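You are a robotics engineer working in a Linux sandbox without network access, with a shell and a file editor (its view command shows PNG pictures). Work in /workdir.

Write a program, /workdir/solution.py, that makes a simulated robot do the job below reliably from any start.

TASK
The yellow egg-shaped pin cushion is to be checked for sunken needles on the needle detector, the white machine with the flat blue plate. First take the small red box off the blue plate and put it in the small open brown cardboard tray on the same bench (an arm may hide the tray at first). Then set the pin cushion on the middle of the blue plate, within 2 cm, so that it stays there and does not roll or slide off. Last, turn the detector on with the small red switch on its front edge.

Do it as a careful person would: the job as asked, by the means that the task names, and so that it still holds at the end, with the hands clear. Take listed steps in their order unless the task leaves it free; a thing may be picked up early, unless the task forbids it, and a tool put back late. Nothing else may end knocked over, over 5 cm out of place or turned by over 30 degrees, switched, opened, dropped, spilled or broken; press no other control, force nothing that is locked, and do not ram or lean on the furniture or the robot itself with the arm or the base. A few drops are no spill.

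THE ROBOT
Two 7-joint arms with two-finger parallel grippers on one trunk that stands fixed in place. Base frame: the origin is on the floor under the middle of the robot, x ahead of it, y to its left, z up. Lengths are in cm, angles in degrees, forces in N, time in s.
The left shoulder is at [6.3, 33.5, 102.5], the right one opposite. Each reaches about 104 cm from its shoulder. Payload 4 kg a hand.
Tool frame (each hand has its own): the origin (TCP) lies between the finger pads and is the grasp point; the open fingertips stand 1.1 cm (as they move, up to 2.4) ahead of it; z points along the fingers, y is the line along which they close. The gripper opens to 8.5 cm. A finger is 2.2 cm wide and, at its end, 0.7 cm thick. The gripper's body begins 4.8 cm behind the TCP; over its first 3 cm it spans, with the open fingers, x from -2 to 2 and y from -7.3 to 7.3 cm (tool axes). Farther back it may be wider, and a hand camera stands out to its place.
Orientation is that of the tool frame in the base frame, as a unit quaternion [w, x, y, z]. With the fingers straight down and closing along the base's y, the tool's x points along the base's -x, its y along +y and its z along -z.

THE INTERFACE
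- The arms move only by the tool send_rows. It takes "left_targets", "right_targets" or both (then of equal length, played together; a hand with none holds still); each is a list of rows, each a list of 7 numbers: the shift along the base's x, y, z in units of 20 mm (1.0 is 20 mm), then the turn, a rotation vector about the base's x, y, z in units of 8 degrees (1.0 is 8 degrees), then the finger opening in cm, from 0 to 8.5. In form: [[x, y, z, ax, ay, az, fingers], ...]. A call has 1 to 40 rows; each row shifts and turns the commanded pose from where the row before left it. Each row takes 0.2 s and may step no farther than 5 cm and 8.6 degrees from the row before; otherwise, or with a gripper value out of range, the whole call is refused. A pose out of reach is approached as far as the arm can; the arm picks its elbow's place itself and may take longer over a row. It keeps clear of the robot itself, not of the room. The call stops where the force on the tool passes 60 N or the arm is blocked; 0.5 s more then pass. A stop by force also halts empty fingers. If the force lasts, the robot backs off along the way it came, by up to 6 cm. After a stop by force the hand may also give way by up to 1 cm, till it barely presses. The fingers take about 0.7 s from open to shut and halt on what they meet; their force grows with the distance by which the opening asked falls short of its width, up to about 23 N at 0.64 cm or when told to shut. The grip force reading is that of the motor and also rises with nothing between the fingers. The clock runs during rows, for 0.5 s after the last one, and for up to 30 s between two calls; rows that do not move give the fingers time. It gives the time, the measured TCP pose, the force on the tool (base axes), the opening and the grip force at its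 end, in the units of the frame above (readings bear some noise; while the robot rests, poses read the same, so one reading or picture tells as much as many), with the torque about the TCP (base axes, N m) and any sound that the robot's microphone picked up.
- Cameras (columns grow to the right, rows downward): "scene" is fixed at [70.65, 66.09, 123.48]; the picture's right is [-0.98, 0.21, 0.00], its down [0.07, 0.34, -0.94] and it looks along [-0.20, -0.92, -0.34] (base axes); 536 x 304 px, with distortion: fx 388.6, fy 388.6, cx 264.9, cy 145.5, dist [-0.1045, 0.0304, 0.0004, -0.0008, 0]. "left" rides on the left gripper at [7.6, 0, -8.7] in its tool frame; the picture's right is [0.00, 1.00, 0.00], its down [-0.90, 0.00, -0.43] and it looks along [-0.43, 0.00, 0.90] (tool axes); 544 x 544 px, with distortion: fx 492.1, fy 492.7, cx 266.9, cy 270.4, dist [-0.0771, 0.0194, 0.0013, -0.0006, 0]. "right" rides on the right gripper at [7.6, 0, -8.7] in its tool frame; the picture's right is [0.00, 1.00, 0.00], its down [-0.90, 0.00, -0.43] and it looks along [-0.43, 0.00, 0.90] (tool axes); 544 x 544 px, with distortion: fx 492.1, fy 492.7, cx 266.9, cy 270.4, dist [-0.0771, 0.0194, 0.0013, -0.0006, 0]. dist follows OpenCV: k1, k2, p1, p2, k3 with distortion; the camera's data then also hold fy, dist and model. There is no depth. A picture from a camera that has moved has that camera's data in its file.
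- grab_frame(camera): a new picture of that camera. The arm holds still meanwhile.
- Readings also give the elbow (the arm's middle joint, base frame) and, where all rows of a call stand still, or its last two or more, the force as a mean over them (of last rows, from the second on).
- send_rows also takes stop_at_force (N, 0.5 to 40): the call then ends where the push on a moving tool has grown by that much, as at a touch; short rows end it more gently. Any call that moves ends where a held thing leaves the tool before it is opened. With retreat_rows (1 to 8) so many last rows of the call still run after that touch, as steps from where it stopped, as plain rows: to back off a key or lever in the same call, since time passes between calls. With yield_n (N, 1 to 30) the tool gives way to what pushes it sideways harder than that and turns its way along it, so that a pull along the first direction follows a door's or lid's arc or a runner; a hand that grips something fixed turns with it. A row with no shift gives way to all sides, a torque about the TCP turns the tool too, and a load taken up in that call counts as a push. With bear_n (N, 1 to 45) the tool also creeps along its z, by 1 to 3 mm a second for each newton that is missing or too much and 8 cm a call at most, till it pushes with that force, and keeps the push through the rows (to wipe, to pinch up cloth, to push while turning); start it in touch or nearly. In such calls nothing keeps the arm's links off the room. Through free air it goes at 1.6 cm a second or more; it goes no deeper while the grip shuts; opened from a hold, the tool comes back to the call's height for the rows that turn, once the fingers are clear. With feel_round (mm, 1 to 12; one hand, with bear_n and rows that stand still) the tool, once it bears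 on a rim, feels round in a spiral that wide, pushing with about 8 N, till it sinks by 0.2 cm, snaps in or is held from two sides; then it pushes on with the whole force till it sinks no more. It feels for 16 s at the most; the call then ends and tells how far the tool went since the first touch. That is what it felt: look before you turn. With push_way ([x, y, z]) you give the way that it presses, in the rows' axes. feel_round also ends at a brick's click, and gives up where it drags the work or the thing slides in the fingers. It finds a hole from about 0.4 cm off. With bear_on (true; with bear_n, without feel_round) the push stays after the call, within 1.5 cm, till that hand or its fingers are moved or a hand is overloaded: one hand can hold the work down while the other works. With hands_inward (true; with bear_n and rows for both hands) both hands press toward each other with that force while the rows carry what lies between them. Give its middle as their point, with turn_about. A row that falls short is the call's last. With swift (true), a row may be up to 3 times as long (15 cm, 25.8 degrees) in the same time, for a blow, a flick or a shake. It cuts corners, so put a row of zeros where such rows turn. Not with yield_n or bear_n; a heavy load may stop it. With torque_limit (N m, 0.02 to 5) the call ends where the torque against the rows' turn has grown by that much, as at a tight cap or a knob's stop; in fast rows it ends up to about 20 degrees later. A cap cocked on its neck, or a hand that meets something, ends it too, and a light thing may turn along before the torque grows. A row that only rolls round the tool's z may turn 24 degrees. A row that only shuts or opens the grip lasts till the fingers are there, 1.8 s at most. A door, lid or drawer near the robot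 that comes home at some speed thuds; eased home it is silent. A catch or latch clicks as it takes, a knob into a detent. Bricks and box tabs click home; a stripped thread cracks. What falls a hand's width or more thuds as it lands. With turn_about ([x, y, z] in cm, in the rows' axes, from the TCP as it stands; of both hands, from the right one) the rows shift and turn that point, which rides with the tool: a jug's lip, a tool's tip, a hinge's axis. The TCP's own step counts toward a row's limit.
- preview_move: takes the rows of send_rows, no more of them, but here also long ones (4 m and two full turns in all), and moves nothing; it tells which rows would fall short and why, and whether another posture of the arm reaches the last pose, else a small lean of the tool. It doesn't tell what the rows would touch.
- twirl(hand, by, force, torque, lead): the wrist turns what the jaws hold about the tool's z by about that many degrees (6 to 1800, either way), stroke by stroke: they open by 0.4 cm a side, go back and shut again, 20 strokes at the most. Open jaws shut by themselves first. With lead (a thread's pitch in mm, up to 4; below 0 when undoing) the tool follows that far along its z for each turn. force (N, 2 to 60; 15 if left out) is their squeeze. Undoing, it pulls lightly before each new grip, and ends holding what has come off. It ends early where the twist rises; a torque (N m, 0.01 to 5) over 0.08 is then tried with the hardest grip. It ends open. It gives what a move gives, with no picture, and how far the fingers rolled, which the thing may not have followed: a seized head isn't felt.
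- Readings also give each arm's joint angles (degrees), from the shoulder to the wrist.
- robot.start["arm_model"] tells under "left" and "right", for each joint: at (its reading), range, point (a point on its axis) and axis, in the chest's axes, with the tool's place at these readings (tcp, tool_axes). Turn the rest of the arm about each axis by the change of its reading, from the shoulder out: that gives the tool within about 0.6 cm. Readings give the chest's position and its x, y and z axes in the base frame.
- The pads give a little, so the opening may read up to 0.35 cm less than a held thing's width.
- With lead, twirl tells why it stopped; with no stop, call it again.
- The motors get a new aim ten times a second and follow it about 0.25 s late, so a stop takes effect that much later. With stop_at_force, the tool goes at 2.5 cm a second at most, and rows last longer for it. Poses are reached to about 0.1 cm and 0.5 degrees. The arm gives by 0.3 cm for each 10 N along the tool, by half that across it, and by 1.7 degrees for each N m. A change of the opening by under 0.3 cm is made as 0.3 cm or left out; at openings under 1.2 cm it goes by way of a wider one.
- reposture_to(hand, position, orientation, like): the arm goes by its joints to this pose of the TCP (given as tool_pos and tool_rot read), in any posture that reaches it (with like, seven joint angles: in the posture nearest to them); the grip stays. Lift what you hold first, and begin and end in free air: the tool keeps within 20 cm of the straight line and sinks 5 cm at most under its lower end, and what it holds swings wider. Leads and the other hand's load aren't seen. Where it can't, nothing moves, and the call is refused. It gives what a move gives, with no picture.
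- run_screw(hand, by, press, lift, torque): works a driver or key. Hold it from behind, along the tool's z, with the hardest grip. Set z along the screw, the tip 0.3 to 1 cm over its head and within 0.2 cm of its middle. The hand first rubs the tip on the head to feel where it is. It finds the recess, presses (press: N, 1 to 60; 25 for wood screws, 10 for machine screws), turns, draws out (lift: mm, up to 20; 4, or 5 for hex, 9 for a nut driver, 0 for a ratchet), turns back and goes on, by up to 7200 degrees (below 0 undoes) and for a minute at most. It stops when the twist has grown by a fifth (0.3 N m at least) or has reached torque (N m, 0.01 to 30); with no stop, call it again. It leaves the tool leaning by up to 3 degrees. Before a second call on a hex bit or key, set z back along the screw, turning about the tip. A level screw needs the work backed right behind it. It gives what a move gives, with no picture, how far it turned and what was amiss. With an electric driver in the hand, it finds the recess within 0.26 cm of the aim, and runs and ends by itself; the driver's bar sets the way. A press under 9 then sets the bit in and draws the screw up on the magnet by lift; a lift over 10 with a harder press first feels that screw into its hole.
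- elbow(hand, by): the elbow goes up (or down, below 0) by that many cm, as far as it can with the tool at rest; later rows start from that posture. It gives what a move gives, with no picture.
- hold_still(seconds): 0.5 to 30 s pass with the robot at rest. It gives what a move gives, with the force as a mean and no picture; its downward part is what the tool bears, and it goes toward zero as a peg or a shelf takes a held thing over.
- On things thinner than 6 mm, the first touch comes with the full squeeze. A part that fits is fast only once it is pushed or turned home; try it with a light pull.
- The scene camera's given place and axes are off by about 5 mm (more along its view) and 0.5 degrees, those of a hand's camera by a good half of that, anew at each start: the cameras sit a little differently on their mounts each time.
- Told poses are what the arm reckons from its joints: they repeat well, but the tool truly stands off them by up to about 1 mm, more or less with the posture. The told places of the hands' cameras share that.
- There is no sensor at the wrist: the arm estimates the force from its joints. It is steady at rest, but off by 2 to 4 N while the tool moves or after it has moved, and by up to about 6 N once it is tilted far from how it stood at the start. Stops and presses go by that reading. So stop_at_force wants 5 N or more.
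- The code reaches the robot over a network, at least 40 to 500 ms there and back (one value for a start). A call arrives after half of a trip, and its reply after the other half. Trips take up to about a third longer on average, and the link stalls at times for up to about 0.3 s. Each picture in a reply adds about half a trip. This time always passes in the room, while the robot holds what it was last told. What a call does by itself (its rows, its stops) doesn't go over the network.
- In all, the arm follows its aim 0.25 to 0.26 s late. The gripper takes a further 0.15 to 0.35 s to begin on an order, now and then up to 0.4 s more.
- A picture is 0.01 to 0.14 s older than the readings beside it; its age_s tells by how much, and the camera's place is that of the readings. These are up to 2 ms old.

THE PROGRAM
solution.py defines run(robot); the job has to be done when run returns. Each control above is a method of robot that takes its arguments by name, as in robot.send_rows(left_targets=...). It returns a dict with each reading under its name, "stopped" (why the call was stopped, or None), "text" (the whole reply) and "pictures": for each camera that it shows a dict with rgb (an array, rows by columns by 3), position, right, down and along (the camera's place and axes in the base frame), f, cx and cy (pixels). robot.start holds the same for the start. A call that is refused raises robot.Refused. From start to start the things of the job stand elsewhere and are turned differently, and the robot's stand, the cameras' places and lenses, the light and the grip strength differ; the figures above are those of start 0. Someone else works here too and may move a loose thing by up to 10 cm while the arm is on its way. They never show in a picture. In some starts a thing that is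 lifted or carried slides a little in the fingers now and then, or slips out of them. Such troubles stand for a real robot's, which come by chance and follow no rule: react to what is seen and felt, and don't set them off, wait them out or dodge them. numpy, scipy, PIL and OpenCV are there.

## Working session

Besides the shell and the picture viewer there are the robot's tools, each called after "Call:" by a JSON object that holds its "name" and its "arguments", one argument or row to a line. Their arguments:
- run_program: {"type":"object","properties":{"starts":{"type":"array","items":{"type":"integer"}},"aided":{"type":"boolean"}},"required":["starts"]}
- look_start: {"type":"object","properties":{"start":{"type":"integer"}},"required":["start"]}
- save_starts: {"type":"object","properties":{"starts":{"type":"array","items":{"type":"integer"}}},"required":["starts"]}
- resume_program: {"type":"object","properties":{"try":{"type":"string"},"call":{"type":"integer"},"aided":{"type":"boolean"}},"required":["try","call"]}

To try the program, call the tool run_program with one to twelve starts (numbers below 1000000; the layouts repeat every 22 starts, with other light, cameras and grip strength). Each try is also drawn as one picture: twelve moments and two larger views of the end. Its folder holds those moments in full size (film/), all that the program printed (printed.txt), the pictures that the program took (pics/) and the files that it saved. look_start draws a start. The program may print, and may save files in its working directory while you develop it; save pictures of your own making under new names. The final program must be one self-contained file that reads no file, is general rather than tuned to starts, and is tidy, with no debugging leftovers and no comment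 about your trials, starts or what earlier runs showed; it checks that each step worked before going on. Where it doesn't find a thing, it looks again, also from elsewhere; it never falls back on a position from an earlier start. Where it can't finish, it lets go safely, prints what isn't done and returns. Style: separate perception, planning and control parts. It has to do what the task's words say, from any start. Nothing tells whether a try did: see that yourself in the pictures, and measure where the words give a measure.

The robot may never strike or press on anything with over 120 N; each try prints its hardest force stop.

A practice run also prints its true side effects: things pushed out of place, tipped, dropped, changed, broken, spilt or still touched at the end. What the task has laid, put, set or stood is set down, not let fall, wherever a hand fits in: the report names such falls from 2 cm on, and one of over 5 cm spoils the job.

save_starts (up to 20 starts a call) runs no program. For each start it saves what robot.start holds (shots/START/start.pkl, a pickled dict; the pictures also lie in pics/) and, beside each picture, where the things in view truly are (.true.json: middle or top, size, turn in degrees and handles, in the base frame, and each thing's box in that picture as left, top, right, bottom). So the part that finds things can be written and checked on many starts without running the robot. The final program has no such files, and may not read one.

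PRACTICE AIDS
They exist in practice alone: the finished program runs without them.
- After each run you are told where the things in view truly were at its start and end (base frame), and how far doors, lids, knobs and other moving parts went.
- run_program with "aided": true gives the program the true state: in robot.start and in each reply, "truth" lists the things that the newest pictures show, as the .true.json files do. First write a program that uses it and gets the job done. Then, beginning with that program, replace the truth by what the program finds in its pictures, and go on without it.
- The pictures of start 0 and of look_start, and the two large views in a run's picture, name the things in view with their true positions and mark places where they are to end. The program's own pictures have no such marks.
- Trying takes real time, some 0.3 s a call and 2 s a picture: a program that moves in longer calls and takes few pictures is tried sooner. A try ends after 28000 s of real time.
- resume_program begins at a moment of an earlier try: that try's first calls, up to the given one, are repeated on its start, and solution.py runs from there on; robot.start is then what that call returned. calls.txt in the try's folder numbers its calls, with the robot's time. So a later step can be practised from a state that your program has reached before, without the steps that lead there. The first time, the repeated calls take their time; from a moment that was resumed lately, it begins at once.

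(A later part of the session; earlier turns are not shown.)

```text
93 repo 224.8 [74.9, -39.99, 107.58] F [1.5, -0.6, 1.2] op 8.51 0.0 E [ 31. -30. 136.]  
94 PIC29 box[64.2, -0.6, 79.4]-3.0/0 cushion[78.5, -39.9, 85.7]86.0/0 switch[59.9, -50.0, 81.5]49.7/
    cushion B[ 78.6  -40.02  85.83] -4 [9.  7.  5.5] 
95 hold 227.6 [74.87, -40.02, 107.6] F [1.5, -0.7, 1.6] op 8.51 0.0 E [ 31. -31. 136.]  
96 PIC30 box[64.2, -0.6, 79.4]-3.0/0 cushion[78.5, -39.9, 85.7]86.0/0 switch[59.9, -50.0, 81.5]49.7/
Done: make sure that the pin cushion has stayed in place.

start 3: the program ran to its end; ended at 251 s after 93 calls; force stops 0; side effects: none; picture: runs/007_start3/film.png
truly, at the start (base frame, cm): hook box middle [73.5, -40.0, 84.1], turned -90.0 degrees; bits tray top [58.0, -2.0, 78.5], turned -90.0 degrees; pin cushion middle [51.2, -19.3, 80.7], turned 81.0 degrees; needle detector plate top [73.5, -40.0, 83.0], turned -90.0 degrees; needle detector power switch middle [54.9, -50.0, 80.1], turned to -0.0 degrees (shut 0.0, open 50.0); bits tray middle [58.0, -2.0, 80.5], turned -90.0 degrees; work ticket middle [51.5, -28.0, 78.1], its own corners [[49.5, -24.2, 78.0], [48.5, -31.1, 78.0], [53.5, -31.8, 78.0], [54.5, -24.9, 78.0]], 100% lying open; jacket on a hanger middle [22.6, -72.1, 109.1], turned -92.0 degrees; empty spool middle [56.0, 13.0, 79.2], turned -90.0 degrees; shirt button middle [54.3, 20.8, 78.5], turned -43.0 degrees; jacket on a hanger middle [14.6, -72.2, 109.1], turned -89.0 degrees; blazer button middle [57.7, 20.8, 78.5], turned -60.0 degrees; shirt button middle [54.3, 24.0, 78.5], turned -86.0 degrees; ribbon winder zero key middle [70.7, -11.0, 81.0], slid to -0.0 (shut 0.0, open 0.4); bagged skirt middle [64.0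, -69.0, 79.6], turned -87.0 degrees; button dish middle [56.0, 24.0, 78.6], turned -90.0 degrees
truly, at the end (base frame, cm): hook box middle [58.0, -2.0, 79.4], turned -90.0 degrees; bits tray top [58.0, -2.0, 78.5], turned -90.0 degrees; pin cushion middle [73.5, -40.0, 85.7], turned 84.0 degrees; needle detector plate top [73.5, -40.0, 83.0], turned -90.0 degrees; needle detector power switch middle [54.9, -50.0, 81.5], turned to 50.0 degrees (shut 0.0, open 50.0); needle detector middle [78.5, -40.0, 84.2], turned -90.0 degrees; sixth row fourth notion drawer middle [98.7, -33.7, 117.0], slid to 0.0 (shut 0.0, open 12.8); sixth row fifth notion drawer middle [98.7, -47.5, 117.0], slid to 0.0 (shut 0.0, open 12.8); fifth row fourth notion drawer middle [98.7, -33.7, 126.3], slid to 0.0 (shut 0.0, open 12.8); fifth row fifth notion drawer middle [98.7, -47.5, 126.3], slid to 0.0 (shut 0.0, open 12.8); sixth row third notion drawer middle [98.7, -19.9, 117.0], slid to 0.0 (shut 0.0, open 12.8); work ticket middle [51.5, -28.0, 78.1], its own corners [[49.5, -24.2, 78.0], [48.5, -31.1, 78.0], [53.5, -31.8, 78.0], [54.5, -24.9, 78.0]], 100% lying open; sixth row sixth notion drawer middle [98.7, -61.3, 117.0], slid to 0.0 (shut 0.0, open 12.8); take-up turntable middle [78.5, -11.0, 83.9], turned to 0.0 degrees (shut 0.0, open 360.0); ribbon winder zero key middle [70.7, -11.0, 81.0], slid to -0.0 (shut 0.0, open 0.4); fifth row third notion drawer middle [98.7, -19.9, 126.3], slid to 0.0 (shut 0.0, open 12.8)
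truly, parts that move: needle detector power switch turns from 0 (shut) to 50 (open) degrees: -0 at the start, -0 to 50 on the way, 50 at the end; ribbon winder zero key slides from 0 (shut) to 4 (open) mm: -0 at the start, -0 to -0 on the way, -0 at the end; take-up turntable turns from 0 (shut) to 360 (open) degrees: 0 at the start, 0 to 0 on the way, 0 at the end; sixth row fourth notion drawer slides from 0 (shut) to 128 (open) mm: 0 at the start, 0 to 0 on the way, 0 at the end; sixth row fifth notion drawer slides from 0 (shut) to 128 (open) mm: 0 at the start, 0 to 0 on the way, 0 at the end; sixth row third notion drawer slides from 0 (shut) to 128 (open) mm: 0 at the start, 0 to 0 on the way, 0 at the end; ribbon winder crank turns from 0 (shut) to 360 (open) degrees: 0 at the start, 0 to 0 on the way, 0 at the end; fifth row fourth notion drawer slides from 0 (shut) to 128 (open) mm: 0 at the start, 0 to 0 on the way, 0 at the end
5, 91.98] F [-1.3, 1.6, -0.1] op 3.2 0.0 E [ 28. -29. 138.]  
72 send 180.1 [50.28, -50.06, 92.01] F [-1.3, 0.2, 0.1] op 8.47 0.0 E [ 28. -29. 138.]  
73 repo 191.1 [48.7, -41.94, 92.89] F [-1.2, 1.5, -0.6] op 8.47 0.0 E [ 19. -16. 139.]  
74 PIC22 box[58.0, -2.0, 79.4]-90.0/0 cushion[73.5, -40.0, 85.7]84.0/0 switch[54.9, -50.0, 80.1]0.3/
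75 repo 202.4 [52.88, -50.07, 92.25] F [0.0, 0.6, -0.9] op 8.47 0.2 E [ 25. -32. 140.]  
76 PIC23 box[58.0, -2.0, 79.4]-90.0/0 cushion[73.5, -40.0, 85.7]84.0/0 switch[54.9, -50.0, 80.1]0.3/
    find_switch (array([ 54.39, -49.98,  80.05]), False) (np.float64(0.16650898198290237), np.float64(1.273422641233905))
77 send 204.5 [52.87, -50.07, 92.25] F [0.1, 0.6, -0.9] op 3.2 0.2 E [ 25. -33. 140.]  
78 repo 206.4 [50.24, -50.04, 89.94] F [0.3, 1.1, -0.4] op 3.2 0.0 E [ 25. -31. 140.]  
79 send 210.8 [53.67, -49.96, 81.54] F [-1.0, 0.9, 0.7] op 3.2 0.0 E [ 32. -34. 135.]  
80 send 212.7 [53.66, -50.01, 81.56] F [0.1, -0.1, 0.0] op 1.39 21.7 E [ 32. -34. 135.]  
81 send 216.1 [54.89, -50.03, 83.25] F [1.4, 0.0, -1.5] op 1.39 21.8 E [ 43. -30. 122.]  
82 send 217.6 [54.76, -50.03, 83.26] F [-1.1, -1.2, -0.7] op 3.16 0.0 E [ 43. -30. 122.]  ['heard: click']
83 send 218.9 [53.75, -50.0, 85.32] F [-0.3, -1.0, -1.6] op 3.16 0.0 E [ 42. -30. 124.]  
84 send 220.9 [50.24, -50.04, 91.95] F [-0.1, 0.2, -0.6] op 3.16 0.1 E [ 28. -29. 138.]  
85 send 222.6 [50.28, -50.05, 91.91] F [-0.3, 0.7, -0.5] op 8.47 0.0 E [ 28. -29. 138.]  
86 repo 233.7 [48.65, -41.92, 92.89] F [-0.1, 0.8, 0.2] op 8.47 0.1 E [ 19. -17. 139.]  
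87 PIC24 box[58.0, -2.0, 79.4]-90.0/0 cushion[73.5, -40.0, 85.7]84.0/0 switch[54.9, -50.0, 81.5]50.0/
88 repo 245.0 [52.8, -50.0, 92.28] F [-0.1, 0.0, -0.1] op 8.47 0.0 E [ 25. -32. 140.]  
89 PIC25 box[58.0, -2.0, 79.4]-90.0/0 cushion[73.5, -40.0, 85.7]84.0/0 switch[54.9, -50.0, 81.5]50.0/
    find_switch (array([ 54.45, -49.97,  81.91]), True) (np.float64(0.2710764452671141), np.float64(0.9402130119635248))
Done: turn the detector on.
90 repo 247.8 [69.53, -39.88, 107.76] F [0.3, 1.1, -1.0] op 8.47 0.1 E [ 26. -29. 139.]  
91 PIC26 box[58.0, -2.0, 79.4]-90.0/0 cushion[73.5, -40.0, 85.7]84.0/0 switch[54.9, -50.0, 81.5]50.0/
    cushion B[ 73.24 -39.93  85.93] 175 [9.  7.  5.5] 
92 hold 250.6 [69.5, -39.9, 107.73] F [-0.3, 0.7, -1.3] op 8.47 0.0 E [ 26. -29. 139.]  
93 PIC27 box[58.0, -2.0, 79.4]-90.0/0 cushion[73.5, -40.0, 85.7]84.0/0 switch[54.9, -50.0, 81.5]50.0/
Done: make sure that the pin cushion has stayed in place.

start 4: the program ran to its end; ended at 295 s after 108 calls; force stops 0; side effects: none; picture: runs/007_start4/film.png
truly, at the start (base frame, cm): hook box middle [73.5, -40.0, 84.1], turned -90.0 degrees; bits tray top [58.0, -2.0, 78.5], turned -90.0 degrees; pin cushion middle [63.9, -17.6, 80.7], turned -12.0 degrees; needle detector plate top [73.5, -40.0, 83.0], turned -90.0 degrees; needle detector power switch middle [54.9, -50.0, 80.1], turned to -0.0 degrees (shut 0.0, open 50.0); bits tray middle [58.0, -2.0, 80.5], turned -90.0 degrees; empty spool middle [56.0, 13.0, 79.2], turned -90.0 degrees; jacket on a hanger middle [22.7, -72.1, 109.1], turned -92.0 degrees; jacket on a hanger middle [14.6, -72.2, 109.1], turned -89.0 degrees; work ticket middle [51.5, -28.0, 78.1], its own corners [[49.5, -24.2, 78.0],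 [48.5, -31.1, 78.0], [53.5, -31.8, 78.0], [54.5, -24.9, 78.0]], 100% lying open; skirt on a hanger middle [8.6, -72.1, 112.9], turned -90.0 degrees; ribbon winder zero key middle [70.7, -11.0, 81.0], slid to -0.0 (shut 0.0, open 0.4); skirt on a hanger middle [2.7, -72.0, 112.9], turned -88.0 degrees; button dish middle [56.0, 24.0, 78.6], turned -90.0 degrees; skirt on a hanger middle [-2.6, -72.1, 112.9], turned -90.0 degrees; take-up turntable middle [78.5, -11.0, 83.9], turned to 0.0 degrees (shut 0.0, open 360.0)
truly, at the end (base frame, cm): hook box middle [58.1, -2.0, 79.4], turned -90.0 degrees; bits tray top [58.0, -2.0, 78.5], turned -90.0 degrees; pin cushion middle [73.7, -40.0, 85.7], turned -92.0 degrees; needle detector plate top [73.5, -40.0, 83.0], turned -90.0 degrees; needle detector power switch middle [54.9, -50.0, 81.5], turned to 49.6 degrees (shut 0.0, open 50.0); needle detector middle [78.5, -40.0, 84.2], turned -90.0 degrees; sixth row fourth notion drawer middle [98.7, -33.7, 117.0], slid to 0.0 (shut 0.0, open 12.8); sixth row fifth notion drawer middle [98.7, -47.5, 117.0], slid to 0.0 (shut 0.0, open 12.8); fifth row fourth notion drawer middle [98.7, -33.7, 126.3], slid to 0.0 (shut 0.0, open 12.8); fifth row fifth notion drawer middle [98.7, -47.5, 126.3], slid to 0.0 (shut 0.0, open 12.8); sixth row third notion drawer middle [98.7, -19.9, 117.0], slid to 0.0 (shut 0.0, open 12.8); work ticket middle [51.5, -28.0, 78.1], its own corners [[49.5, -24.2, 78.0], [48.5, -31.1, 78.0], [53.5, -31.8, 78.0], [54.5, -24.9, 78.0]], 100% lying open; sixth row sixth notion drawer middle [98.7, -61.3, 117.0], slid to 0.0 (shut 0.0, open 12.8); take-up turntable middle [78.5, -11.0, 83.9], turned to 0.0 degrees (shut 0.0, open 360.0); ribbon winder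 zero key middle [70.7, -11.0, 81.0], slid to -0.0 (shut 0.0, open 0.4); fifth row third notion drawer middle [98.7, -19.9, 126.3], slid to 0.0 (shut 0.0, open 12.8)
truly, parts that move: needle detector power switch turns from 0 (shut) to 50 (open) degrees: -0 at the start, -0 to 49.6 on the way, 49.6 at the end; ribbon winder zero key slides from 0 (shut) to 4 (open) mm: -0 at the start, -0 to -0 on the way, -0 at the end; take-up turntable turns from 0 (shut) to 360 (open) degrees: 0 at the start, 0 to 0 on the way, 0 at the end; sixth row fourth notion drawer slides from 0 (shut) to 128 (open) mm: 0 at the start, 0 to 0 on the way, 0 at the end; sixth row fifth notion drawer slides from 0 (shut) to 128 (open) mm: 0 at the start, 0 to 0 on the way, 0 at the end; sixth row third notion drawer slides from 0 (shut) to 128 (open) mm: 0 at the start, 0 to 0 on the way, 0 at the end; ribbon winder crank turns from 0 (shut) to 360 (open) degrees: 0 at the start, 0 to 0 on the way, 0 at the end; fifth row fourth notion drawer slides from 0 (shut) to 128 (open) mm: 0 at the start, 0 to 0 on the way, 0 at the end
witch[54.9, -50.0, 80.1]-0.0/
Done: set the pin cushion on the middle of the plate.
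88 repo 229.6 [48.82, -36.93, 93.69] F [-0.3, -0.2, 2.4] op 8.52 0.1 E [ 17. -15. 139.]  
89 PIC28 box[58.1, -2.0, 79.4]-90.0/0 cushion[73.7, -40.0, 85.7]-92.0/0 switch[54.9, -50.0, 80.1]-0.0/ tray[58.0, -2.0, 80.5]-90.0/0
90 repo 240.7 [53.02, -45.05, 93.1] F [0.7, 0.5, 0.7] op 8.52 0.1 E [ 23. -29. 141.]  
91 PIC29 box[58.1, -2.0, 79.4]-90.0/0 cushion[73.7, -40.0, 85.7]-92.0/0 switch[54.9, -50.0, 80.1]-0.0/
    find_switch (array([ 54.55, -50.05,  79.95]), False) (np.float64(0.11407398382501999), np.float64(1.1388989144069452))
92 send 243.4 [53.0, -45.0, 93.08] F [0.2, 1.0, 0.2] op 3.16 0.1 E [ 23. -29. 141.]  
93 repo 245.9 [50.39, -50.16, 89.74] F [1.8, 1.2, -1.4] op 3.16 0.0 E [ 25. -31. 140.]  
94 send 250.4 [53.86, -49.91, 81.49] F [1.5, 1.0, 1.3] op 3.16 0.0 E [ 32. -34. 135.]  
95 send 252.3 [53.82, -49.99, 81.47] F [1.9, -1.4, 1.2] op 1.4 16.7 E [ 32. -34. 135.]  
96 send 256.0 [54.95, -49.99, 83.24] F [1.0, -1.7, -1.2] op 1.4 17.3 E [ 43. -30. 122.]  
97 send 257.9 [54.93, -49.89, 83.27] F [0.1, 0.6, 0.7] op 3.16 0.0 E [ 43. -30. 122.]  ['heard: click']
98 send 259.4 [53.92, -49.89, 85.26] F [0.9, 1.6, 1.1] op 3.16 0.1 E [ 42. -30. 124.]  
99 send 261.7 [50.41, -49.9, 91.89] F [1.0, -0.2, 0.9] op 3.16 0.1 E [ 28. -28. 138.]  
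100 send 263.6 [50.44, -49.91, 91.93] F [0.4, 0.3, 1.5] op 8.52 0.0 E [ 28. -28. 138.]  
101 repo 275.0 [48.82, -41.96, 92.73] F [0.5, -0.8, 1.7] op 8.52 0.1 E [ 20. -17. 139.]  
102 PIC30 box[58.1, -2.0, 79.4]-90.0/0 cushion[73.7, -40.0, 85.7]-92.0/0 switch[54.9, -50.0, 81.5]49.6/ tray[58.0, -2.0, 80.5]-90.0/0
103 repo 286.9 [53.06, -50.03, 92.13] F [0.6, 1.8, 2.1] op 8.52 0.0 E [ 25. -32. 140.]  
104 PIC31 box[58.1, -2.0, 79.4]-90.0/0 cushion[73.7, -40.0, 85.7]-92.0/0 switch[54.9, -50.0, 81.5]49.6/
    find_switch (array([ 54.58, -50.01,  81.81]), True) (np.float64(0.18042297269714389), np.float64(1.0219448389088155))
Done: turn the detector on.
105 repo 290.3 [69.91, -39.88, 107.66] F [1.1, -0.5, 0.3] op 8.52 0.1 E [ 27. -29. 139.]  
106 PIC32 box[58.1, -2.0, 79.4]-90.0/0 cushion[73.7, -40.0, 85.7]-92.0/0 switch[54.9, -50.0, 81.5]49.6/
    cushion B[ 73.62 -39.91  85.83] -2 [9.  7.  5.5] 
107 hold 293.7 [69.88, -39.92, 107.64] F [1.1, -0.5, 0.2] op 8.52 0.0 E [ 27. -29. 139.]  
108 PIC33 box[58.1, -2.0, 79.4]-90.0/0 cushion[73.7, -40.0, 85.7]-92.0/0 switch[54.9, -50.0, 81.5]49.6/
Done: make sure that the pin cushion has stayed in place.

start 5: the program ran to its end; ended at 209 s after 70 calls; force stops 0; side effects: none; picture: runs/007_start5/film.png
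truly, at the start (base frame, cm): hook box middle [73.5, -40.0, 84.1], turned -90.0 degrees; bits tray top [55.9, -0.8, 78.5], turned 160.0 degrees; pin cushion middle [60.5, -16.7, 80.7], turned 12.0 degrees; needle detector plate top [73.5, -40.0, 83.0], turned -90.0 degrees; needle detector power switch middle [54.9, -50.0, 80.1], turned to -0.0 degrees (shut 0.0, open 50.0); bits tray middle [55.9, -0.8, 80.5], turned 160.0 degrees; jacket on a hanger middle [22.7, -72.1, 109.1], turned -92.0 degrees; ribbon winder zero key middle [70.7, -11.0, 81.0], slid to -0.0 (shut 0.0, open 0.4); ribbon winder crank middle [81.8, -2.0, 90.5], turned to 0.0 degrees (shut 0.0, open 360.0); empty spool middle [56.0, 13.0, 79.2], turned -90.0 degrees; take-up turntable middle [78.5, -11.0, 83.9], turned to 0.0 degrees (shut 0.0, open 360.0); jacket on a hanger middle [14.6, -72.2, 109.1], turned -89.0 degrees; ribbon winder middle [78.5, -2.0, 82.7], turned -90.0 degrees; work ticket middle [51.5, -28.0, 78.1], its own corners [[49.5, -24.2, 78.0], [48.5, -31.1, 78.0], [53.5, -31.8, 78.0], [54.5, -24.9, 78.0]], 100% lying open; shirt button middle [54.3, 20.8, 78.5], turned -43.0 degrees; blazer button middle [57.7, 20.8, 78.5], turned -60.0 degrees
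truly, at the end (base frame, cm): hook box middle [55.8, -0.9, 79.4], turned -18.0 degrees; bits tray top [55.9, -0.8, 78.5], turned 161.0 degrees; pin cushion middle [73.4, -40.0, 85.7], turned 83.0 degrees; needle detector plate top [73.5, -40.0, 83.0], turned -90.0 degrees; needle detector power switch middle [54.9, -50.0, 81.5], turned to 49.7 degrees (shut 0.0, open 50.0); needle detector middle [78.5, -40.0, 84.2], turned -90.0 degrees; sixth row fourth notion drawer middle [98.7, -33.7, 117.0], slid to 0.0 (shut 0.0, open 12.8); sixth row fifth notion drawer middle [98.7, -47.5, 117.0], slid to 0.0 (shut 0.0, open 12.8); fifth row fourth notion drawer middle [98.7, -33.7, 126.3], slid to 0.0 (shut 0.0, open 12.8); fifth row fifth notion drawer middle [98.7, -47.5, 126.3], slid to 0.0 (shut 0.0, open 12.8); sixth row third notion drawer middle [98.7, -19.9, 117.0], slid to 0.0 (shut 0.0, open 12.8); work ticket middle [51.5, -28.0, 78.1], its own corners [[49.5, -24.2, 78.0], [48.5, -31.1, 78.0], [53.5, -31.8, 78.0], [54.5, -24.9, 78.0]], 100% lying open; sixth row sixth notion drawer middle [98.7, -61.3, 117.0], slid to 0.0 (shut 0.0, open 12.8); take-up turntable middle [78.5, -11.0, 83.9], turned to 0.0 degrees (shut 0.0, open 360.0); ribbon winder zero key middle [70.7, -11.0, 81.0], slid to -0.0 (shut 0.0, open 0.4); fifth row third notion drawer middle [98.7, -19.9, 126.3], slid to 0.0 (shut 0.0, open 12.8)
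truly, parts that move: needle detector power switch turns from 0 (shut) to 50 (open) degrees: -0 at the start, -0 to 49.7 on the way, 49.7 at the end; ribbon winder zero key slides from 0 (shut) to 4 (open) mm: -0 at the start, -0 to -0 on the way, -0 at the end; ribbon winder crank turns from 0 (shut) to 360 (open) degrees: 0 at the start, 0 to 0 on the way, 0 at the end; take-up turntable turns from 0 (shut) to 360 (open) degrees: 0 at the start, 0 to 0 on the way, 0 at the end; sixth row fourth notion drawer slides from 0 (shut) to 128 (open) mm: 0 at the start, 0 to 0 on the way, 0 at the end; sixth row fifth notion drawer slides from 0 (shut) to 128 (open) mm: 0 at the start, 0 to 0 on the way, 0 at the end; sixth row third notion drawer slides from 0 (shut) to 128 (open) mm: 0 at the start, 0 to 0 on the way, 0 at the end; fifth row fourth notion drawer slides from 0 (shut) to 128 (open) mm: 0 at the start, 0 to 0 on the way, 0 at the end
on[73.4, -40.0, 85.7]83.0/0 switch[54.9, -50.0, 80.1]-0.0/
Done: set the pin cushion on the middle of the plate.
50 repo 145.2 [48.89, -36.98, 93.77] F [0.2, -2.7, 2.2] op 8.51 0.0 E [ 17. -15. 139.]  
51 PIC16 box[55.8, -0.9, 79.4]-18.0/0 cushion[73.4, -40.0, 85.7]83.0/0 switch[54.9, -50.0, 80.1]-0.0/ tray[55.9, -0.8, 80.5]161.0/0
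52 repo 155.9 [53.07, -45.03, 93.18] F [-1.0, -1.1, 0.1] op 8.51 0.0 E [ 23. -30. 141.]  
53 PIC17 box[55.8, -0.9, 79.4]-18.0/0 cushion[73.4, -40.0, 85.7]83.0/0 switch[54.9, -50.0, 80.1]-0.0/
    find_switch (array([ 54.72, -50.1 ,  80.04]), False) (np.float64(0.23551918017979082), np.float64(1.2629377329840008))
54 send 158.2 [53.07, -45.07, 93.17] F [-0.2, -0.9, 0.1] op 3.19 0.0 E [ 23. -30. 141.]  
55 repo 160.6 [50.6, -50.14, 89.87] F [-0.2, -0.6, 1.9] op 3.19 0.1 E [ 25. -32. 140.]  
56 send 165.0 [54.01, -50.15, 81.61] F [-1.7, 0.6, 0.9] op 3.19 0.1 E [ 32. -34. 135.]  
57 send 167.4 [53.96, -49.97, 81.65] F [-1.5, 2.0, 2.0] op 1.4 16.6 E [ 32. -34. 135.]  
58 send 171.1 [55.16, -49.94, 83.25] F [3.2, 2.3, -1.4] op 1.4 17.3 E [ 43. -30. 122.]  
59 send 173.1 [55.16, -49.94, 83.26] F [0.6, -0.4, -0.4] op 3.16 0.0 E [ 43. -30. 122.]  ['heard: click']
60 send 174.6 [54.12, -50.11, 85.39] F [1.6, -1.0, -0.4] op 3.16 0.1 E [ 42. -30. 124.]  
61 send 176.8 [50.56, -50.1, 91.93] F [-0.3, -0.3, 0.5] op 3.16 0.1 E [ 28. -29. 138.]  
62 send 178.8 [50.57, -50.1, 91.93] F [0.3, -1.0, -0.1] op 8.48 0.0 E [ 28. -29. 138.]  
63 repo 190.2 [49.0, -42.0, 92.84] F [-0.2, -1.4, 1.6] op 8.48 0.0 E [ 19. -16. 139.]  
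64 PIC18 box[55.8, -0.9, 79.4]-18.0/0 cushion[73.4, -40.0, 85.7]83.0/0 switch[54.9, -50.0, 81.5]49.7/
65 repo 201.9 [53.17, -50.09, 92.25] F [-1.0, -0.5, -0.4] op 8.48 0.1 E [ 25. -32. 140.]  
66 PIC19 box[55.8, -0.9, 79.4]-18.0/0 cushion[73.4, -40.0, 85.7]83.0/0 switch[54.9, -50.0, 81.5]49.7/
    find_switch (array([ 54.74, -50.1 ,  81.89]), True) (np.float64(0.35918167104548715), np.float64(0.809954699968884))
Done: turn the detector on.
67 repo 205.0 [69.69, -39.96, 107.68] F [-1.4, -1.3, -0.1] op 8.48 0.1 E [ 26. -29. 139.]  
68 PIC20 box[55.8, -0.9, 79.4]-18.0/0 cushion[73.4, -40.0, 85.7]83.0/0 switch[54.9, -50.0, 81.5]49.7/
    cushion B[ 73.43 -39.98  85.92] -8 [9.  7.  5.5] 
69 hold 208.1 [69.71, -40.07, 107.73] F [-1.3, -0.3, 0.8] op 8.48 0.0 E [ 26. -29. 139.]  
70 PIC21 box[55.8, -0.9, 79.4]-18.0/0 cushion[73.4, -40.0, 85.7]83.0/0 switch[54.9, -50.0, 81.5]49.7/
Done: make sure that the pin cushion has stayed in place.

start 6: the program ran to its end; ended at 200 s after 70 calls; force stops 0; side effects: none; picture: runs/007_start6/film.png
truly, at the start (base frame, cm): hook box middle [73.5, -40.0, 84.1], turned -90.0 degrees; bits tray top [58.0, -2.0, 78.5], turned -90.0 degrees; pin cushion middle [61.9, -17.5, 80.7], turned 65.0 degrees; needle detector plate top [73.5, -40.0, 83.0], turned -90.0 degrees; needle detector power switch middle [54.9, -50.0, 80.1], turned to -0.0 degrees (shut 0.0, open 50.0); bits tray middle [58.0, -2.0, 80.5], turned -90.0 degrees; jacket on a hanger middle [22.6, -72.1, 109.1], turned -92.0 degrees; work ticket middle [51.5, -28.0, 78.1], its own corners [[49.5, -24.2, 78.0], [48.5, -31.1, 78.0], [53.5, -31.8, 78.0], [54.5, -24.9, 78.0]], 100% lying open; empty spool middle [56.0, 13.0, 79.2], turned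 -90.0 degrees; ribbon winder zero key middle [70.7, -11.0, 81.0], slid to -0.0 (shut 0.0, open 0.4); jacket on a hanger middle [14.6, -72.2, 109.1], turned -89.0 degrees; ribbon winder crank middle [81.8, -2.0, 90.5], turned to 0.0 degrees (shut 0.0, open 360.0); take-up turntable middle [78.5, -11.0, 83.9], turned to 0.0 degrees (shut 0.0, open 360.0); shirt button middle [54.3, 20.8, 78.5], turned -43.0 degrees; blazer button middle [57.7, 20.8, 78.5], turned -60.0 degrees; ribbon winder middle [78.5, -2.0, 82.7], turned -90.0 degrees
truly, at the end (base frame, cm): hook box middle [57.8, -1.9, 79.4], turned -90.0 degrees; bits tray top [58.0, -2.0, 78.5], turned -90.0 degrees; pin cushion middle [73.5, -40.0, 85.7], turned 102.0 degrees; needle detector plate top [73.5, -40.0, 83.0], turned -90.0 degrees; needle detector power switch middle [54.9, -50.0, 81.5], turned to 49.6 degrees (shut 0.0, open 50.0); needle detector middle [78.5, -40.0, 84.2], turned -90.0 degrees; sixth row fourth notion drawer middle [98.7, -33.7, 117.0], slid to 0.0 (shut 0.0, open 12.8); sixth row fifth notion drawer middle [98.7, -47.5, 117.0], slid to 0.0 (shut 0.0, open 12.8); fifth row fourth notion drawer middle [98.7, -33.7, 126.3], slid to 0.0 (shut 0.0, open 12.8); fifth row fifth notion drawer middle [98.7, -47.5, 126.3], slid to 0.0 (shut 0.0, open 12.8); sixth row third notion drawer middle [98.7, -19.9, 117.0], slid to 0.0 (shut 0.0, open 12.8); work ticket middle [51.5, -28.0, 78.1], its own corners [[49.5, -24.2, 78.0], [48.5, -31.1, 78.0], [53.5, -31.8, 78.0], [54.5, -24.9, 78.0]], 100% lying open; sixth row sixth notion drawer middle [98.7, -61.3, 117.0], slid to 0.0 (shut 0.0, open 12.8); take-up turntable middle [78.5, -11.0, 83.9], turned to 0.0 degrees (shut 0.0, open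 360.0); ribbon winder zero key middle [70.7, -11.0, 81.0], slid to -0.0 (shut 0.0, open 0.4); fifth row third notion drawer middle [98.7, -19.9, 126.3], slid to 0.0 (shut 0.0, open 12.8)
truly, parts that move: needle detector power switch turns from 0 (shut) to 50 (open) degrees: -0 at the start, -0 to 49.6 on the way, 49.6 at the end; ribbon winder zero key slides from 0 (shut) to 4 (open) mm: -0 at the start, -0 to -0 on the way, -0 at the end; ribbon winder crank turns from 0 (shut) to 360 (open) degrees: 0 at the start, 0 to 0 on the way, 0 at the end; take-up turntable turns from 0 (shut) to 360 (open) degrees: 0 at the start, 0 to 0 on the way, 0 at the end; sixth row fourth notion drawer slides from 0 (shut) to 128 (open) mm: 0 at the start, 0 to 0 on the way, 0 at the end; sixth row fifth notion drawer slides from 0 (shut) to 128 (open) mm: 0 at the start, 0 to 0 on the way, 0 at the end; sixth row third notion drawer slides from 0 (shut) to 128 (open) mm: 0 at the start, 0 to 0 on the way, 0 at the end; fifth row fourth notion drawer slides from 0 (shut) to 128 (open) mm: 0 at the start, 0 to 0 on the way, 0 at the end
102.0/0 switch[54.9, -50.0, 80.1]-0.0/
Done: set the pin cushion on the middle of the plate.
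50 repo 137.2 [48.97, -36.96, 93.67] F [-0.1, 1.2, 2.0] op 8.51 0.0 E [ 18. -15. 139.]  
51 PIC16 box[57.8, -1.9, 79.4]-90.0/0 cushion[73.5, -40.0, 85.7]102.0/0 switch[54.9, -50.0, 80.1]-0.0/ tray[58.0, -2.0, 80.5]-90.0/0
52 repo 147.9 [53.05, -45.05, 93.05] F [0.2, 1.3, 2.2] op 8.51 0.0 E [ 23. -30. 141.]  
53 PIC17 box[57.8, -1.9, 79.4]-90.0/0 cushion[73.5, -40.0, 85.7]102.0/0 switch[54.9, -50.0, 80.1]-0.0/
    find_switch (array([ 54.65, -50.11,  79.95]), False) (np.float64(0.13435795704075773), np.float64(1.1650227401548234))
54 send 150.3 [53.04, -45.05, 93.06] F [0.2, 1.4, 2.2] op 3.24 0.1 E [ 23. -30. 141.]  
55 repo 152.6 [50.49, -50.1, 89.78] F [0.6, 1.2, 3.0] op 3.24 0.1 E [ 25. -31. 140.]  
56 send 157.0 [53.95, -50.15, 81.48] F [0.1, 0.1, 1.4] op 3.24 0.2 E [ 32. -34. 135.]  
57 send 158.8 [53.96, -50.02, 81.51] F [-0.2, 2.6, 0.8] op 1.4 19.8 E [ 32. -34. 135.]  
58 send 162.4 [55.09, -50.03, 83.11] F [1.2, 4.3, -1.9] op 1.4 19.9 E [ 43. -30. 122.]  
59 send 164.8 [55.1, -50.03, 83.12] F [0.8, 0.2, 1.0] op 3.17 0.1 E [ 43. -30. 122.]  ['heard: click']
60 send 166.2 [54.05, -50.09, 85.29] F [0.4, 0.6, 0.7] op 3.17 0.1 E [ 42. -30. 124.]  
61 send 168.4 [50.49, -50.02, 91.88] F [-0.3, 1.4, 0.7] op 3.17 0.1 E [ 28. -29. 138.]  
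62 send 170.5 [50.53, -50.05, 91.9] F [-0.4, 1.5, 0.2] op 8.51 0.0 E [ 28. -29. 138.]  
63 repo 181.6 [49.04, -41.99, 92.81] F [-0.8, 1.1, 1.6] op 8.51 0.1 E [ 20. -17. 139.]  
64 PIC18 box[57.8, -1.9, 79.4]-90.0/0 cushion[73.5, -40.0, 85.7]102.0/0 switch[54.9, -50.0, 81.5]49.6/ tray[58.0, -2.0, 80.5]-90.0/0
65 repo 193.1 [53.06, -50.05, 92.14] F [-0.3, 0.9, 0.9] op 8.51 0.0 E [ 25. -32. 140.]  
66 PIC19 box[57.8, -1.9, 79.4]-90.0/0 cushion[73.5, -40.0, 85.7]102.0/0 switch[54.9, -50.0, 81.5]49.6/
    find_switch (array([ 54.72, -50.06,  81.81]), True) (np.float64(0.21147495199524932), np.float64(0.9869499269463278))
Done: turn the detector on.
67 repo 196.2 [69.84, -40.06, 107.62] F [-0.5, 0.1, 2.4] op 8.51 0.1 E [ 27. -29. 139.]  
68 PIC20 box[57.8, -1.9, 79.4]-90.0/0 cushion[73.5, -40.0, 85.7]102.0/0 switch[54.9, -50.0, 81.5]49.6/
    cushion B[ 73.55 -40.01  85.83] 11 [9.  7.  5.5] 
69 hold 199.2 [69.85, -39.98, 107.63] F [0.2, -0.1, 1.6] op 8.51 0.1 E [ 27. -29. 139.]  
70 PIC21 box[57.8, -1.9, 79.4]-90.0/0 cushion[73.5, -40.0, 85.7]102.0/0 switch[54.9, -50.0, 81.5]49.6/
Done: make sure that the pin cushion has stayed in place.

start 7: the program ran to its end; ended at 185 s after 71 calls; force stops 0; side effects: none; picture: runs/007_start7/film.png
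truly, at the start (base frame, cm): hook box middle [73.5, -40.0, 84.1], turned -90.0 degrees; bits tray top [58.0, -2.0, 78.5], turned -90.0 degrees; pin cushion middle [56.7, -18.0, 80.7], turned 104.0 degrees; needle detector plate top [73.5, -40.0, 83.0], turned -90.0 degrees; needle detector power switch middle [54.9, -50.0, 80.1], turned to -0.0 degrees (shut 0.0, open 50.0); bits tray middle [58.0, -2.0, 80.5], turned -90.0 degrees; jacket on a hanger middle [22.6, -72.1, 109.1], turned -92.0 degrees; work ticket middle [51.5, -28.0, 78.1], its own corners [[49.5, -24.2, 78.0], [48.5, -31.1, 78.0], [53.5, -31.8, 78.0], [54.5, -24.9, 78.0]], 100% lying open; ribbon winder zero key middle [70.7, -11.0, 81.0], slid to -0.0 (shut 0.0, open 0.4); empty spool middle [56.0, 13.0, 79.2], turned -90.0 degrees; jacket on a hanger middle [14.6, -72.2, 109.1], turned -89.0 degrees; take-up turntable middle [78.5, -11.0, 83.9], turned to 0.0 degrees (shut 0.0, open 360.0); ribbon winder crank middle [81.8, -2.0, 90.5], turned to 0.0 degrees (shut 0.0, open 360.0); shirt button middle [54.3, 20.8, 78.5], turned -43.0 degrees; blazer button middle [57.7, 20.8, 78.5], turned -60.0 degrees; ribbon winder middle [78.5, -2.0, 82.7], turned -90.0 degrees
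truly, at the end (base frame, cm): hook box middle [57.9, -2.1, 79.4], turned -89.0 degrees; bits tray top [58.0, -2.0, 78.5], turned -90.0 degrees; pin cushion middle [73.4, -40.0, 85.7], turned 91.0 degrees; needle detector plate top [73.5, -40.0, 83.0], turned -90.0 degrees; needle detector power switch middle [54.9, -50.0, 81.5], turned to 49.0 degrees (shut 0.0, open 50.0); needle detector middle [78.5, -40.0, 84.2], turned -90.0 degrees; sixth row fourth notion drawer middle [98.7, -33.7, 117.0], slid to 0.0 (shut 0.0, open 12.8); sixth row fifth notion drawer middle [98.7, -47.5, 117.0], slid to 0.0 (shut 0.0, open 12.8); fifth row fourth notion drawer middle [98.7, -33.7, 126.3], slid to 0.0 (shut 0.0, open 12.8); fifth row fifth notion drawer middle [98.7, -47.5, 126.3], slid to 0.0 (shut 0.0, open 12.8); work ticket middle [51.5, -28.0, 78.1], its own corners [[49.5, -24.2, 78.0], [48.5, -31.1, 78.0], [53.5, -31.8, 78.0], [54.5, -24.9, 78.0]], 100% lying open; sixth row third notion drawer middle [98.7, -19.9, 117.0], slid to 0.0 (shut 0.0, open 12.8); sixth row sixth notion drawer middle [98.7, -61.3, 117.0], slid to 0.0 (shut 0.0, open 12.8); take-up turntable middle [78.5, -11.0, 83.9], turned to 0.0 degrees (shut 0.0, open 360.0); ribbon winder zero key middle [70.7, -11.0, 81.0], slid to -0.0 (shut 0.0, open 0.4); fifth row third notion drawer middle [98.7, -19.9, 126.3], slid to 0.0 (shut 0.0, open 12.8)
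truly, parts that move: needle detector power switch turns from 0 (shut) to 50 (open) degrees: -0 at the start, -0 to 49 on the way, 49 at the end; ribbon winder zero key slides from 0 (shut) to 4 (open) mm: -0 at the start, -0 to -0 on the way, -0 at the end; take-up turntable turns from 0 (shut) to 360 (open) degrees: 0 at the start, 0 to 0 on the way, 0 at the end; ribbon winder crank turns from 0 (shut) to 360 (open) degrees: 0 at the start, 0 to 0 on the way, 0 at the end; sixth row fourth notion drawer slides from 0 (shut) to 128 (open) mm: 0 at the start, 0 to 0 on the way, 0 at the end; sixth row fifth notion drawer slides from 0 (shut) to 128 (open) mm: 0 at the start, 0 to 0 on the way, 0 at the end; sixth row third notion drawer slides from 0 (shut) to 128 (open) mm: 0 at the start, 0 to 0 on the way, 0 at the end; fifth row fourth notion drawer slides from 0 (shut) to 128 (open) mm: 0 at the start, 0 to 0 on the way, 0 at the end
/0 switch[54.9, -50.0, 80.1]-0.0/
Done: set the pin cushion on the middle of the plate.
51 repo 128.0 [48.74, -36.92, 93.6] F [-0.2, 1.8, 0.6] op 8.53 0.1 E [ 17. -15. 139.]  
52 PIC16 box[57.9, -2.1, 79.4]-89.0/0 cushion[73.4, -40.0, 85.7]91.0/0 switch[54.9, -50.0, 80.1]-0.0/ tray[58.0, -2.0, 80.5]-90.0/0
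53 repo 138.2 [52.86, -45.04, 92.9] F [-2.0, 0.0, -0.7] op 8.53 0.0 E [ 23. -29. 141.]  
54 PIC17 box[57.9, -2.1, 79.4]-89.0/0 cushion[73.4, -40.0, 85.7]91.0/0 switch[54.9, -50.0, 80.1]-0.0/
    find_switch (array([ 54.45, -50.1 ,  79.83]), False) (np.float64(0.08032340363697636), np.float64(1.0147239115969566))
55 send 140.0 [52.85, -45.03, 92.98] F [-0.1, 0.6, -0.5] op 3.21 0.1 E [ 23. -30. 141.]  
56 repo 142.2 [50.27, -50.06, 89.72] F [-2.1, 1.6, 0.1] op 3.21 0.1 E [ 25. -31. 140.]  
57 send 146.6 [53.74, -50.07, 81.35] F [-1.2, 0.0, 1.4] op 3.21 0.1 E [ 33. -34. 135.]  
58 send 148.0 [53.71, -50.04, 81.33] F [-1.8, 0.0, 0.2] op 1.4 20.5 E [ 32. -34. 135.]  
59 send 151.5 [54.75, -50.07, 83.05] F [-3.4, 1.6, -1.9] op 1.4 19.9 E [ 43. -30. 122.]  
60 send 152.9 [54.87, -50.03, 83.08] F [-1.2, 1.1, -1.6] op 3.16 0.0 E [ 43. -30. 122.]  ['heard: click']
61 send 154.1 [53.84, -50.08, 85.06] F [-0.4, 0.8, 0.2] op 3.16 0.2 E [ 42. -30. 123.]  
62 send 156.1 [50.28, -50.07, 91.65] F [0.5, 0.8, 0.1] op 3.16 0.0 E [ 28. -28. 138.]  
63 send 157.8 [50.31, -50.1, 91.71] F [1.4, 1.3, 0.8] op 8.48 0.1 E [ 28. -28. 138.]  
64 repo 168.8 [48.76, -41.99, 92.64] F [2.2, -0.9, 0.7] op 8.48 0.1 E [ 20. -16. 139.]  
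65 PIC18 box[57.9, -2.1, 79.4]-89.0/0 cushion[73.4, -40.0, 85.7]91.0/0 switch[54.9, -50.0, 81.5]49.0/ tray[58.0, -2.0, 80.5]-90.0/0
66 repo 179.9 [52.85, -50.09, 92.05] F [-1.1, 1.2, -0.3] op 8.48 0.0 E [ 25. -32. 140.]  
67 PIC19 box[57.9, -2.1, 79.4]-89.0/0 cushion[73.4, -40.0, 85.7]91.0/0 switch[54.9, -50.0, 81.5]49.0/
    find_switch (array([ 54.53, -50.05,  81.69]), True) (np.float64(0.13079993103124277), np.float64(1.0411963078943796))
Done: turn the detector on.
68 repo 182.6 [69.59, -40.09, 107.5] F [-0.9, 0.5, -0.2] op 8.48 0.1 E [ 26. -29. 139.]  
69 PIC20 box[57.9, -2.1, 79.4]-89.0/0 cushion[73.4, -40.0, 85.7]91.0/0 switch[54.9, -50.0, 81.5]49.0/
    cushion B[ 73.26 -40.11  85.71] 179 [9.  7.  5.5] 
70 hold 185.1 [69.57, -40.13, 107.51] F [-1.0, 0.6, -0.1] op 8.48 0.2 E [ 26. -29. 139.]  
71 PIC21 box[57.9, -2.1, 79.4]-89.0/0 cushion[73.4, -40.0, 85.7]91.0/0 switch[54.9, -50.0, 81.5]49.0/
Done: make sure that the pin cushion has stayed in place.

start 8: the program ran to its end; ended at 200 s after 79 calls; force stops 0; side effects: none; picture: runs/007_start8/film.png
truly, at the start (base frame, cm): hook box middle [78.5, -45.0, 84.1], turned -90.0 degrees; bits tray top [65.8, -6.6, 78.5], turned -95.0 degrees; pin cushion middle [68.2, -25.3, 80.7], turned -92.0 degrees; needle detector plate top [78.5, -45.0, 83.0], turned -90.0 degrees; needle detector power switch middle [59.9, -55.0, 80.1], turned to -0.0 degrees (shut 0.0, open 50.0); jacket on a hanger middle [27.6, -77.1, 109.1], turned -92.0 degrees; empty spool middle [61.0, 8.0, 79.2], turned -90.0 degrees; shirt button middle [59.3, 15.8, 78.5], turned -43.0 degrees; bits tray middle [65.8, -6.6, 80.5], turned -95.0 degrees; work ticket middle [56.5, -33.0, 78.1], its own corners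 [[54.5, -29.2, 78.0], [53.5, -36.1, 78.0], [58.5, -36.8, 78.0], [59.5, -29.9, 78.0]], 100% lying open; jacket on a hanger middle [19.6, -77.2, 109.1], turned -89.0 degrees; blazer button middle [62.7, 15.8, 78.5], turned -60.0 degrees; button dish middle [61.0, 19.0, 78.6], turned -90.0 degrees; skirt on a hanger middle [13.6, -77.1, 112.9], turned -90.0 degrees
truly, at the end (base frame, cm): hook box middle [65.9, -6.8, 79.4], turned -96.0 degrees; bits tray top [65.8, -6.6, 78.5], turned -95.0 degrees; pin cushion middle [78.5, -45.4, 85.7], turned -98.0 degrees; needle detector plate top [78.5, -45.0, 83.0], turned -90.0 degrees; needle detector power switch middle [59.8, -55.0, 81.3], turned to 40.2 degrees (shut 0.0, open 50.0); needle detector middle [83.5, -45.0, 84.2], turned -90.0 degrees; sixth row fourth notion drawer middle [103.7, -38.7, 117.0], slid to 0.0 (shut 0.0, open 12.8); sixth row fifth notion drawer middle [103.7, -52.5, 117.0], slid to 0.0 (shut 0.0, open 12.8); fifth row fourth notion drawer middle [103.7, -38.7, 126.3], slid to 0.0 (shut 0.0, open 12.8); fifth row fifth notion drawer middle [103.7, -52.5, 126.3], slid to 0.0 (shut 0.0, open 12.8); sixth row third notion drawer middle [103.7, -24.9, 117.0], slid to 0.0 (shut 0.0, open 12.8); work ticket middle [56.5, -33.0, 78.1], its own corners [[54.5, -29.2, 78.0], [53.5, -36.1, 78.0], [58.5, -36.8, 78.0], [59.5, -29.9, 78.0]], 100% lying open; sixth row sixth notion drawer middle [103.7, -66.3, 117.0], slid to 0.0 (shut 0.0, open 12.8); take-up turntable middle [83.5, -16.0, 83.9], turned to 0.0 degrees (shut 0.0, open 360.0); ribbon winder zero key middle [75.7, -16.0, 81.0], slid to -0.0 (shut 0.0, open 0.4); fifth row third notion drawer middle [103.7, -24.9, 126.3], slid to 0.0 (shut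 0.0, open 12.8)
truly, parts that move: needle detector power switch turns from 0 (shut) to 50 (open) degrees: -0 at the start, -0 to 40.2 on the way, 40.2 at the end; ribbon winder zero key slides from 0 (shut) to 4 (open) mm: -0 at the start, -0 to -0 on the way, -0 at the end; take-up turntable turns from 0 (shut) to 360 (open) degrees: 0 at the start, 0 to 0 on the way, 0 at the end; sixth row fourth notion drawer slides from 0 (shut) to 128 (open) mm: 0 at the start, 0 to 0 on the way, 0 at the end; sixth row fifth notion drawer slides from 0 (shut) to 128 (open) mm: 0 at the start, 0 to 0 on the way, 0 at the end; sixth row third notion drawer slides from 0 (shut) to 128 (open) mm: 0 at the start, 0 to 0 on the way, 0 at the end; ribbon winder crank turns from 0 (shut) to 360 (open) degrees: 0 at the start, 0 to 0 on the way, 0 at the end; fifth row fourth notion drawer slides from 0 (shut) to 128 (open) mm: 0 at the start, 0 to 0 on the way, 0 at the end
45.4, 85.7]-98.0/0 switch[59.9, -55.0, 80.1]-0.0/
Done: set the pin cushion on the middle of the plate.
59 repo 141.5 [53.78, -42.2, 93.77] F [-0.2, 0.1, 2.3] op 8.49 0.0 E [ 22. -17. 138.]  
60 PIC18 box[65.9, -6.8, 79.4]-96.0/0 cushion[78.5, -45.4, 85.7]-98.0/0 switch[59.9, -55.0, 80.1]-0.0/ tray[65.8, -6.6, 80.5]-95.0/0
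61 repo 151.7 [57.95, -50.24, 93.17] F [-1.1, 0.2, 1.1] op 8.49 0.1 E [ 28. -33. 139.]  
62 PIC19 box[65.9, -6.8, 79.4]-96.0/0 cushion[78.5, -45.4, 85.7]-98.0/0 switch[59.9, -55.0, 80.1]-0.0/
    find_switch (array([ 59.56, -55.23,  80.03]), False) (np.float64(0.1172373748897913), np.float64(1.1427450504480543))
63 send 153.8 [57.95, -50.24, 93.15] F [-1.1, 0.2, 1.1] op 3.24 0.0 E [ 28. -33. 139.]  
64 repo 155.6 [55.45, -55.26, 89.9] F [0.5, 1.1, 1.2] op 3.24 0.1 E [ 28. -36. 138.]  
65 send 159.9 [58.8, -55.25, 81.54] F [0.4, 0.8, 1.3] op 3.24 0.1 E [ 34. -39. 134.]  
66 send 162.1 [58.83, -55.1, 81.63] F [0.4, 4.6, 0.6] op 1.4 16.8 E [ 34. -39. 134.]  
67 send 165.6 [60.01, -55.05, 83.21] F [0.9, 5.6, -3.0] op 1.4 16.8 E [ 45. -38. 118.]  
68 send 167.5 [60.01, -55.04, 83.22] F [-0.2, 0.4, -0.2] op 3.15 0.0 E [ 45. -38. 118.]  
69 send 168.7 [59.0, -55.24, 85.36] F [0.6, 0.3, -1.6] op 3.15 0.0 E [ 44. -38. 120.]  
70 send 170.9 [55.45, -55.28, 91.99] F [1.9, 0.4, -0.6] op 3.15 0.1 E [ 31. -34. 136.]  
71 send 172.5 [55.42, -55.27, 92.01] F [2.6, 0.4, -0.6] op 8.51 0.1 E [ 31. -34. 136.]  
72 repo 183.2 [53.81, -47.16, 92.87] F [-1.9, 0.8, 3.2] op 8.51 0.1 E [ 24. -20. 138.]  
73 PIC20 box[65.9, -6.8, 79.4]-96.0/0 cushion[78.5, -45.4, 85.7]-98.0/0 switch[59.8, -55.0, 81.3]40.2/ tray[65.8, -6.6, 80.5]-95.0/0
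74 repo 194.2 [57.97, -55.23, 92.2] F [-1.1, -0.1, -0.7] op 8.51 0.3 E [ 29. -36. 137.]  
75 PIC21 box[65.9, -6.8, 79.4]-96.0/0 cushion[78.5, -45.4, 85.7]-98.0/0 switch[59.8, -55.0, 81.3]40.2/
    find_switch (array([ 59.53, -55.24,  81.89]), True) (np.float64(0.44560724650321853), np.float64(0.7192716730518104))
Done: turn the detector on.
76 repo 196.8 [74.73, -45.49, 107.73] F [0.1, -0.1, -0.7] op 8.51 0.0 E [ 32. -34. 136.]  
77 PIC22 box[65.9, -6.8, 79.4]-96.0/0 cushion[78.5, -45.4, 85.7]-98.0/0 switch[59.8, -55.0, 81.3]40.2/
    cushion B[ 78.41 -45.58  85.91] -10 [9.  7.  5.5] 
78 hold 199.5 [74.69, -45.55, 107.71] F [0.2, -0.2, -0.8] op 8.51 0.1 E [ 31. -34. 136.]  
79 PIC23 box[65.9, -6.8, 79.4]-96.0/0 cushion[78.5, -45.4, 85.7]-98.0/0 switch[59.8, -55.0, 81.3]40.2/
Done: make sure that the pin cushion has stayed in place.
```

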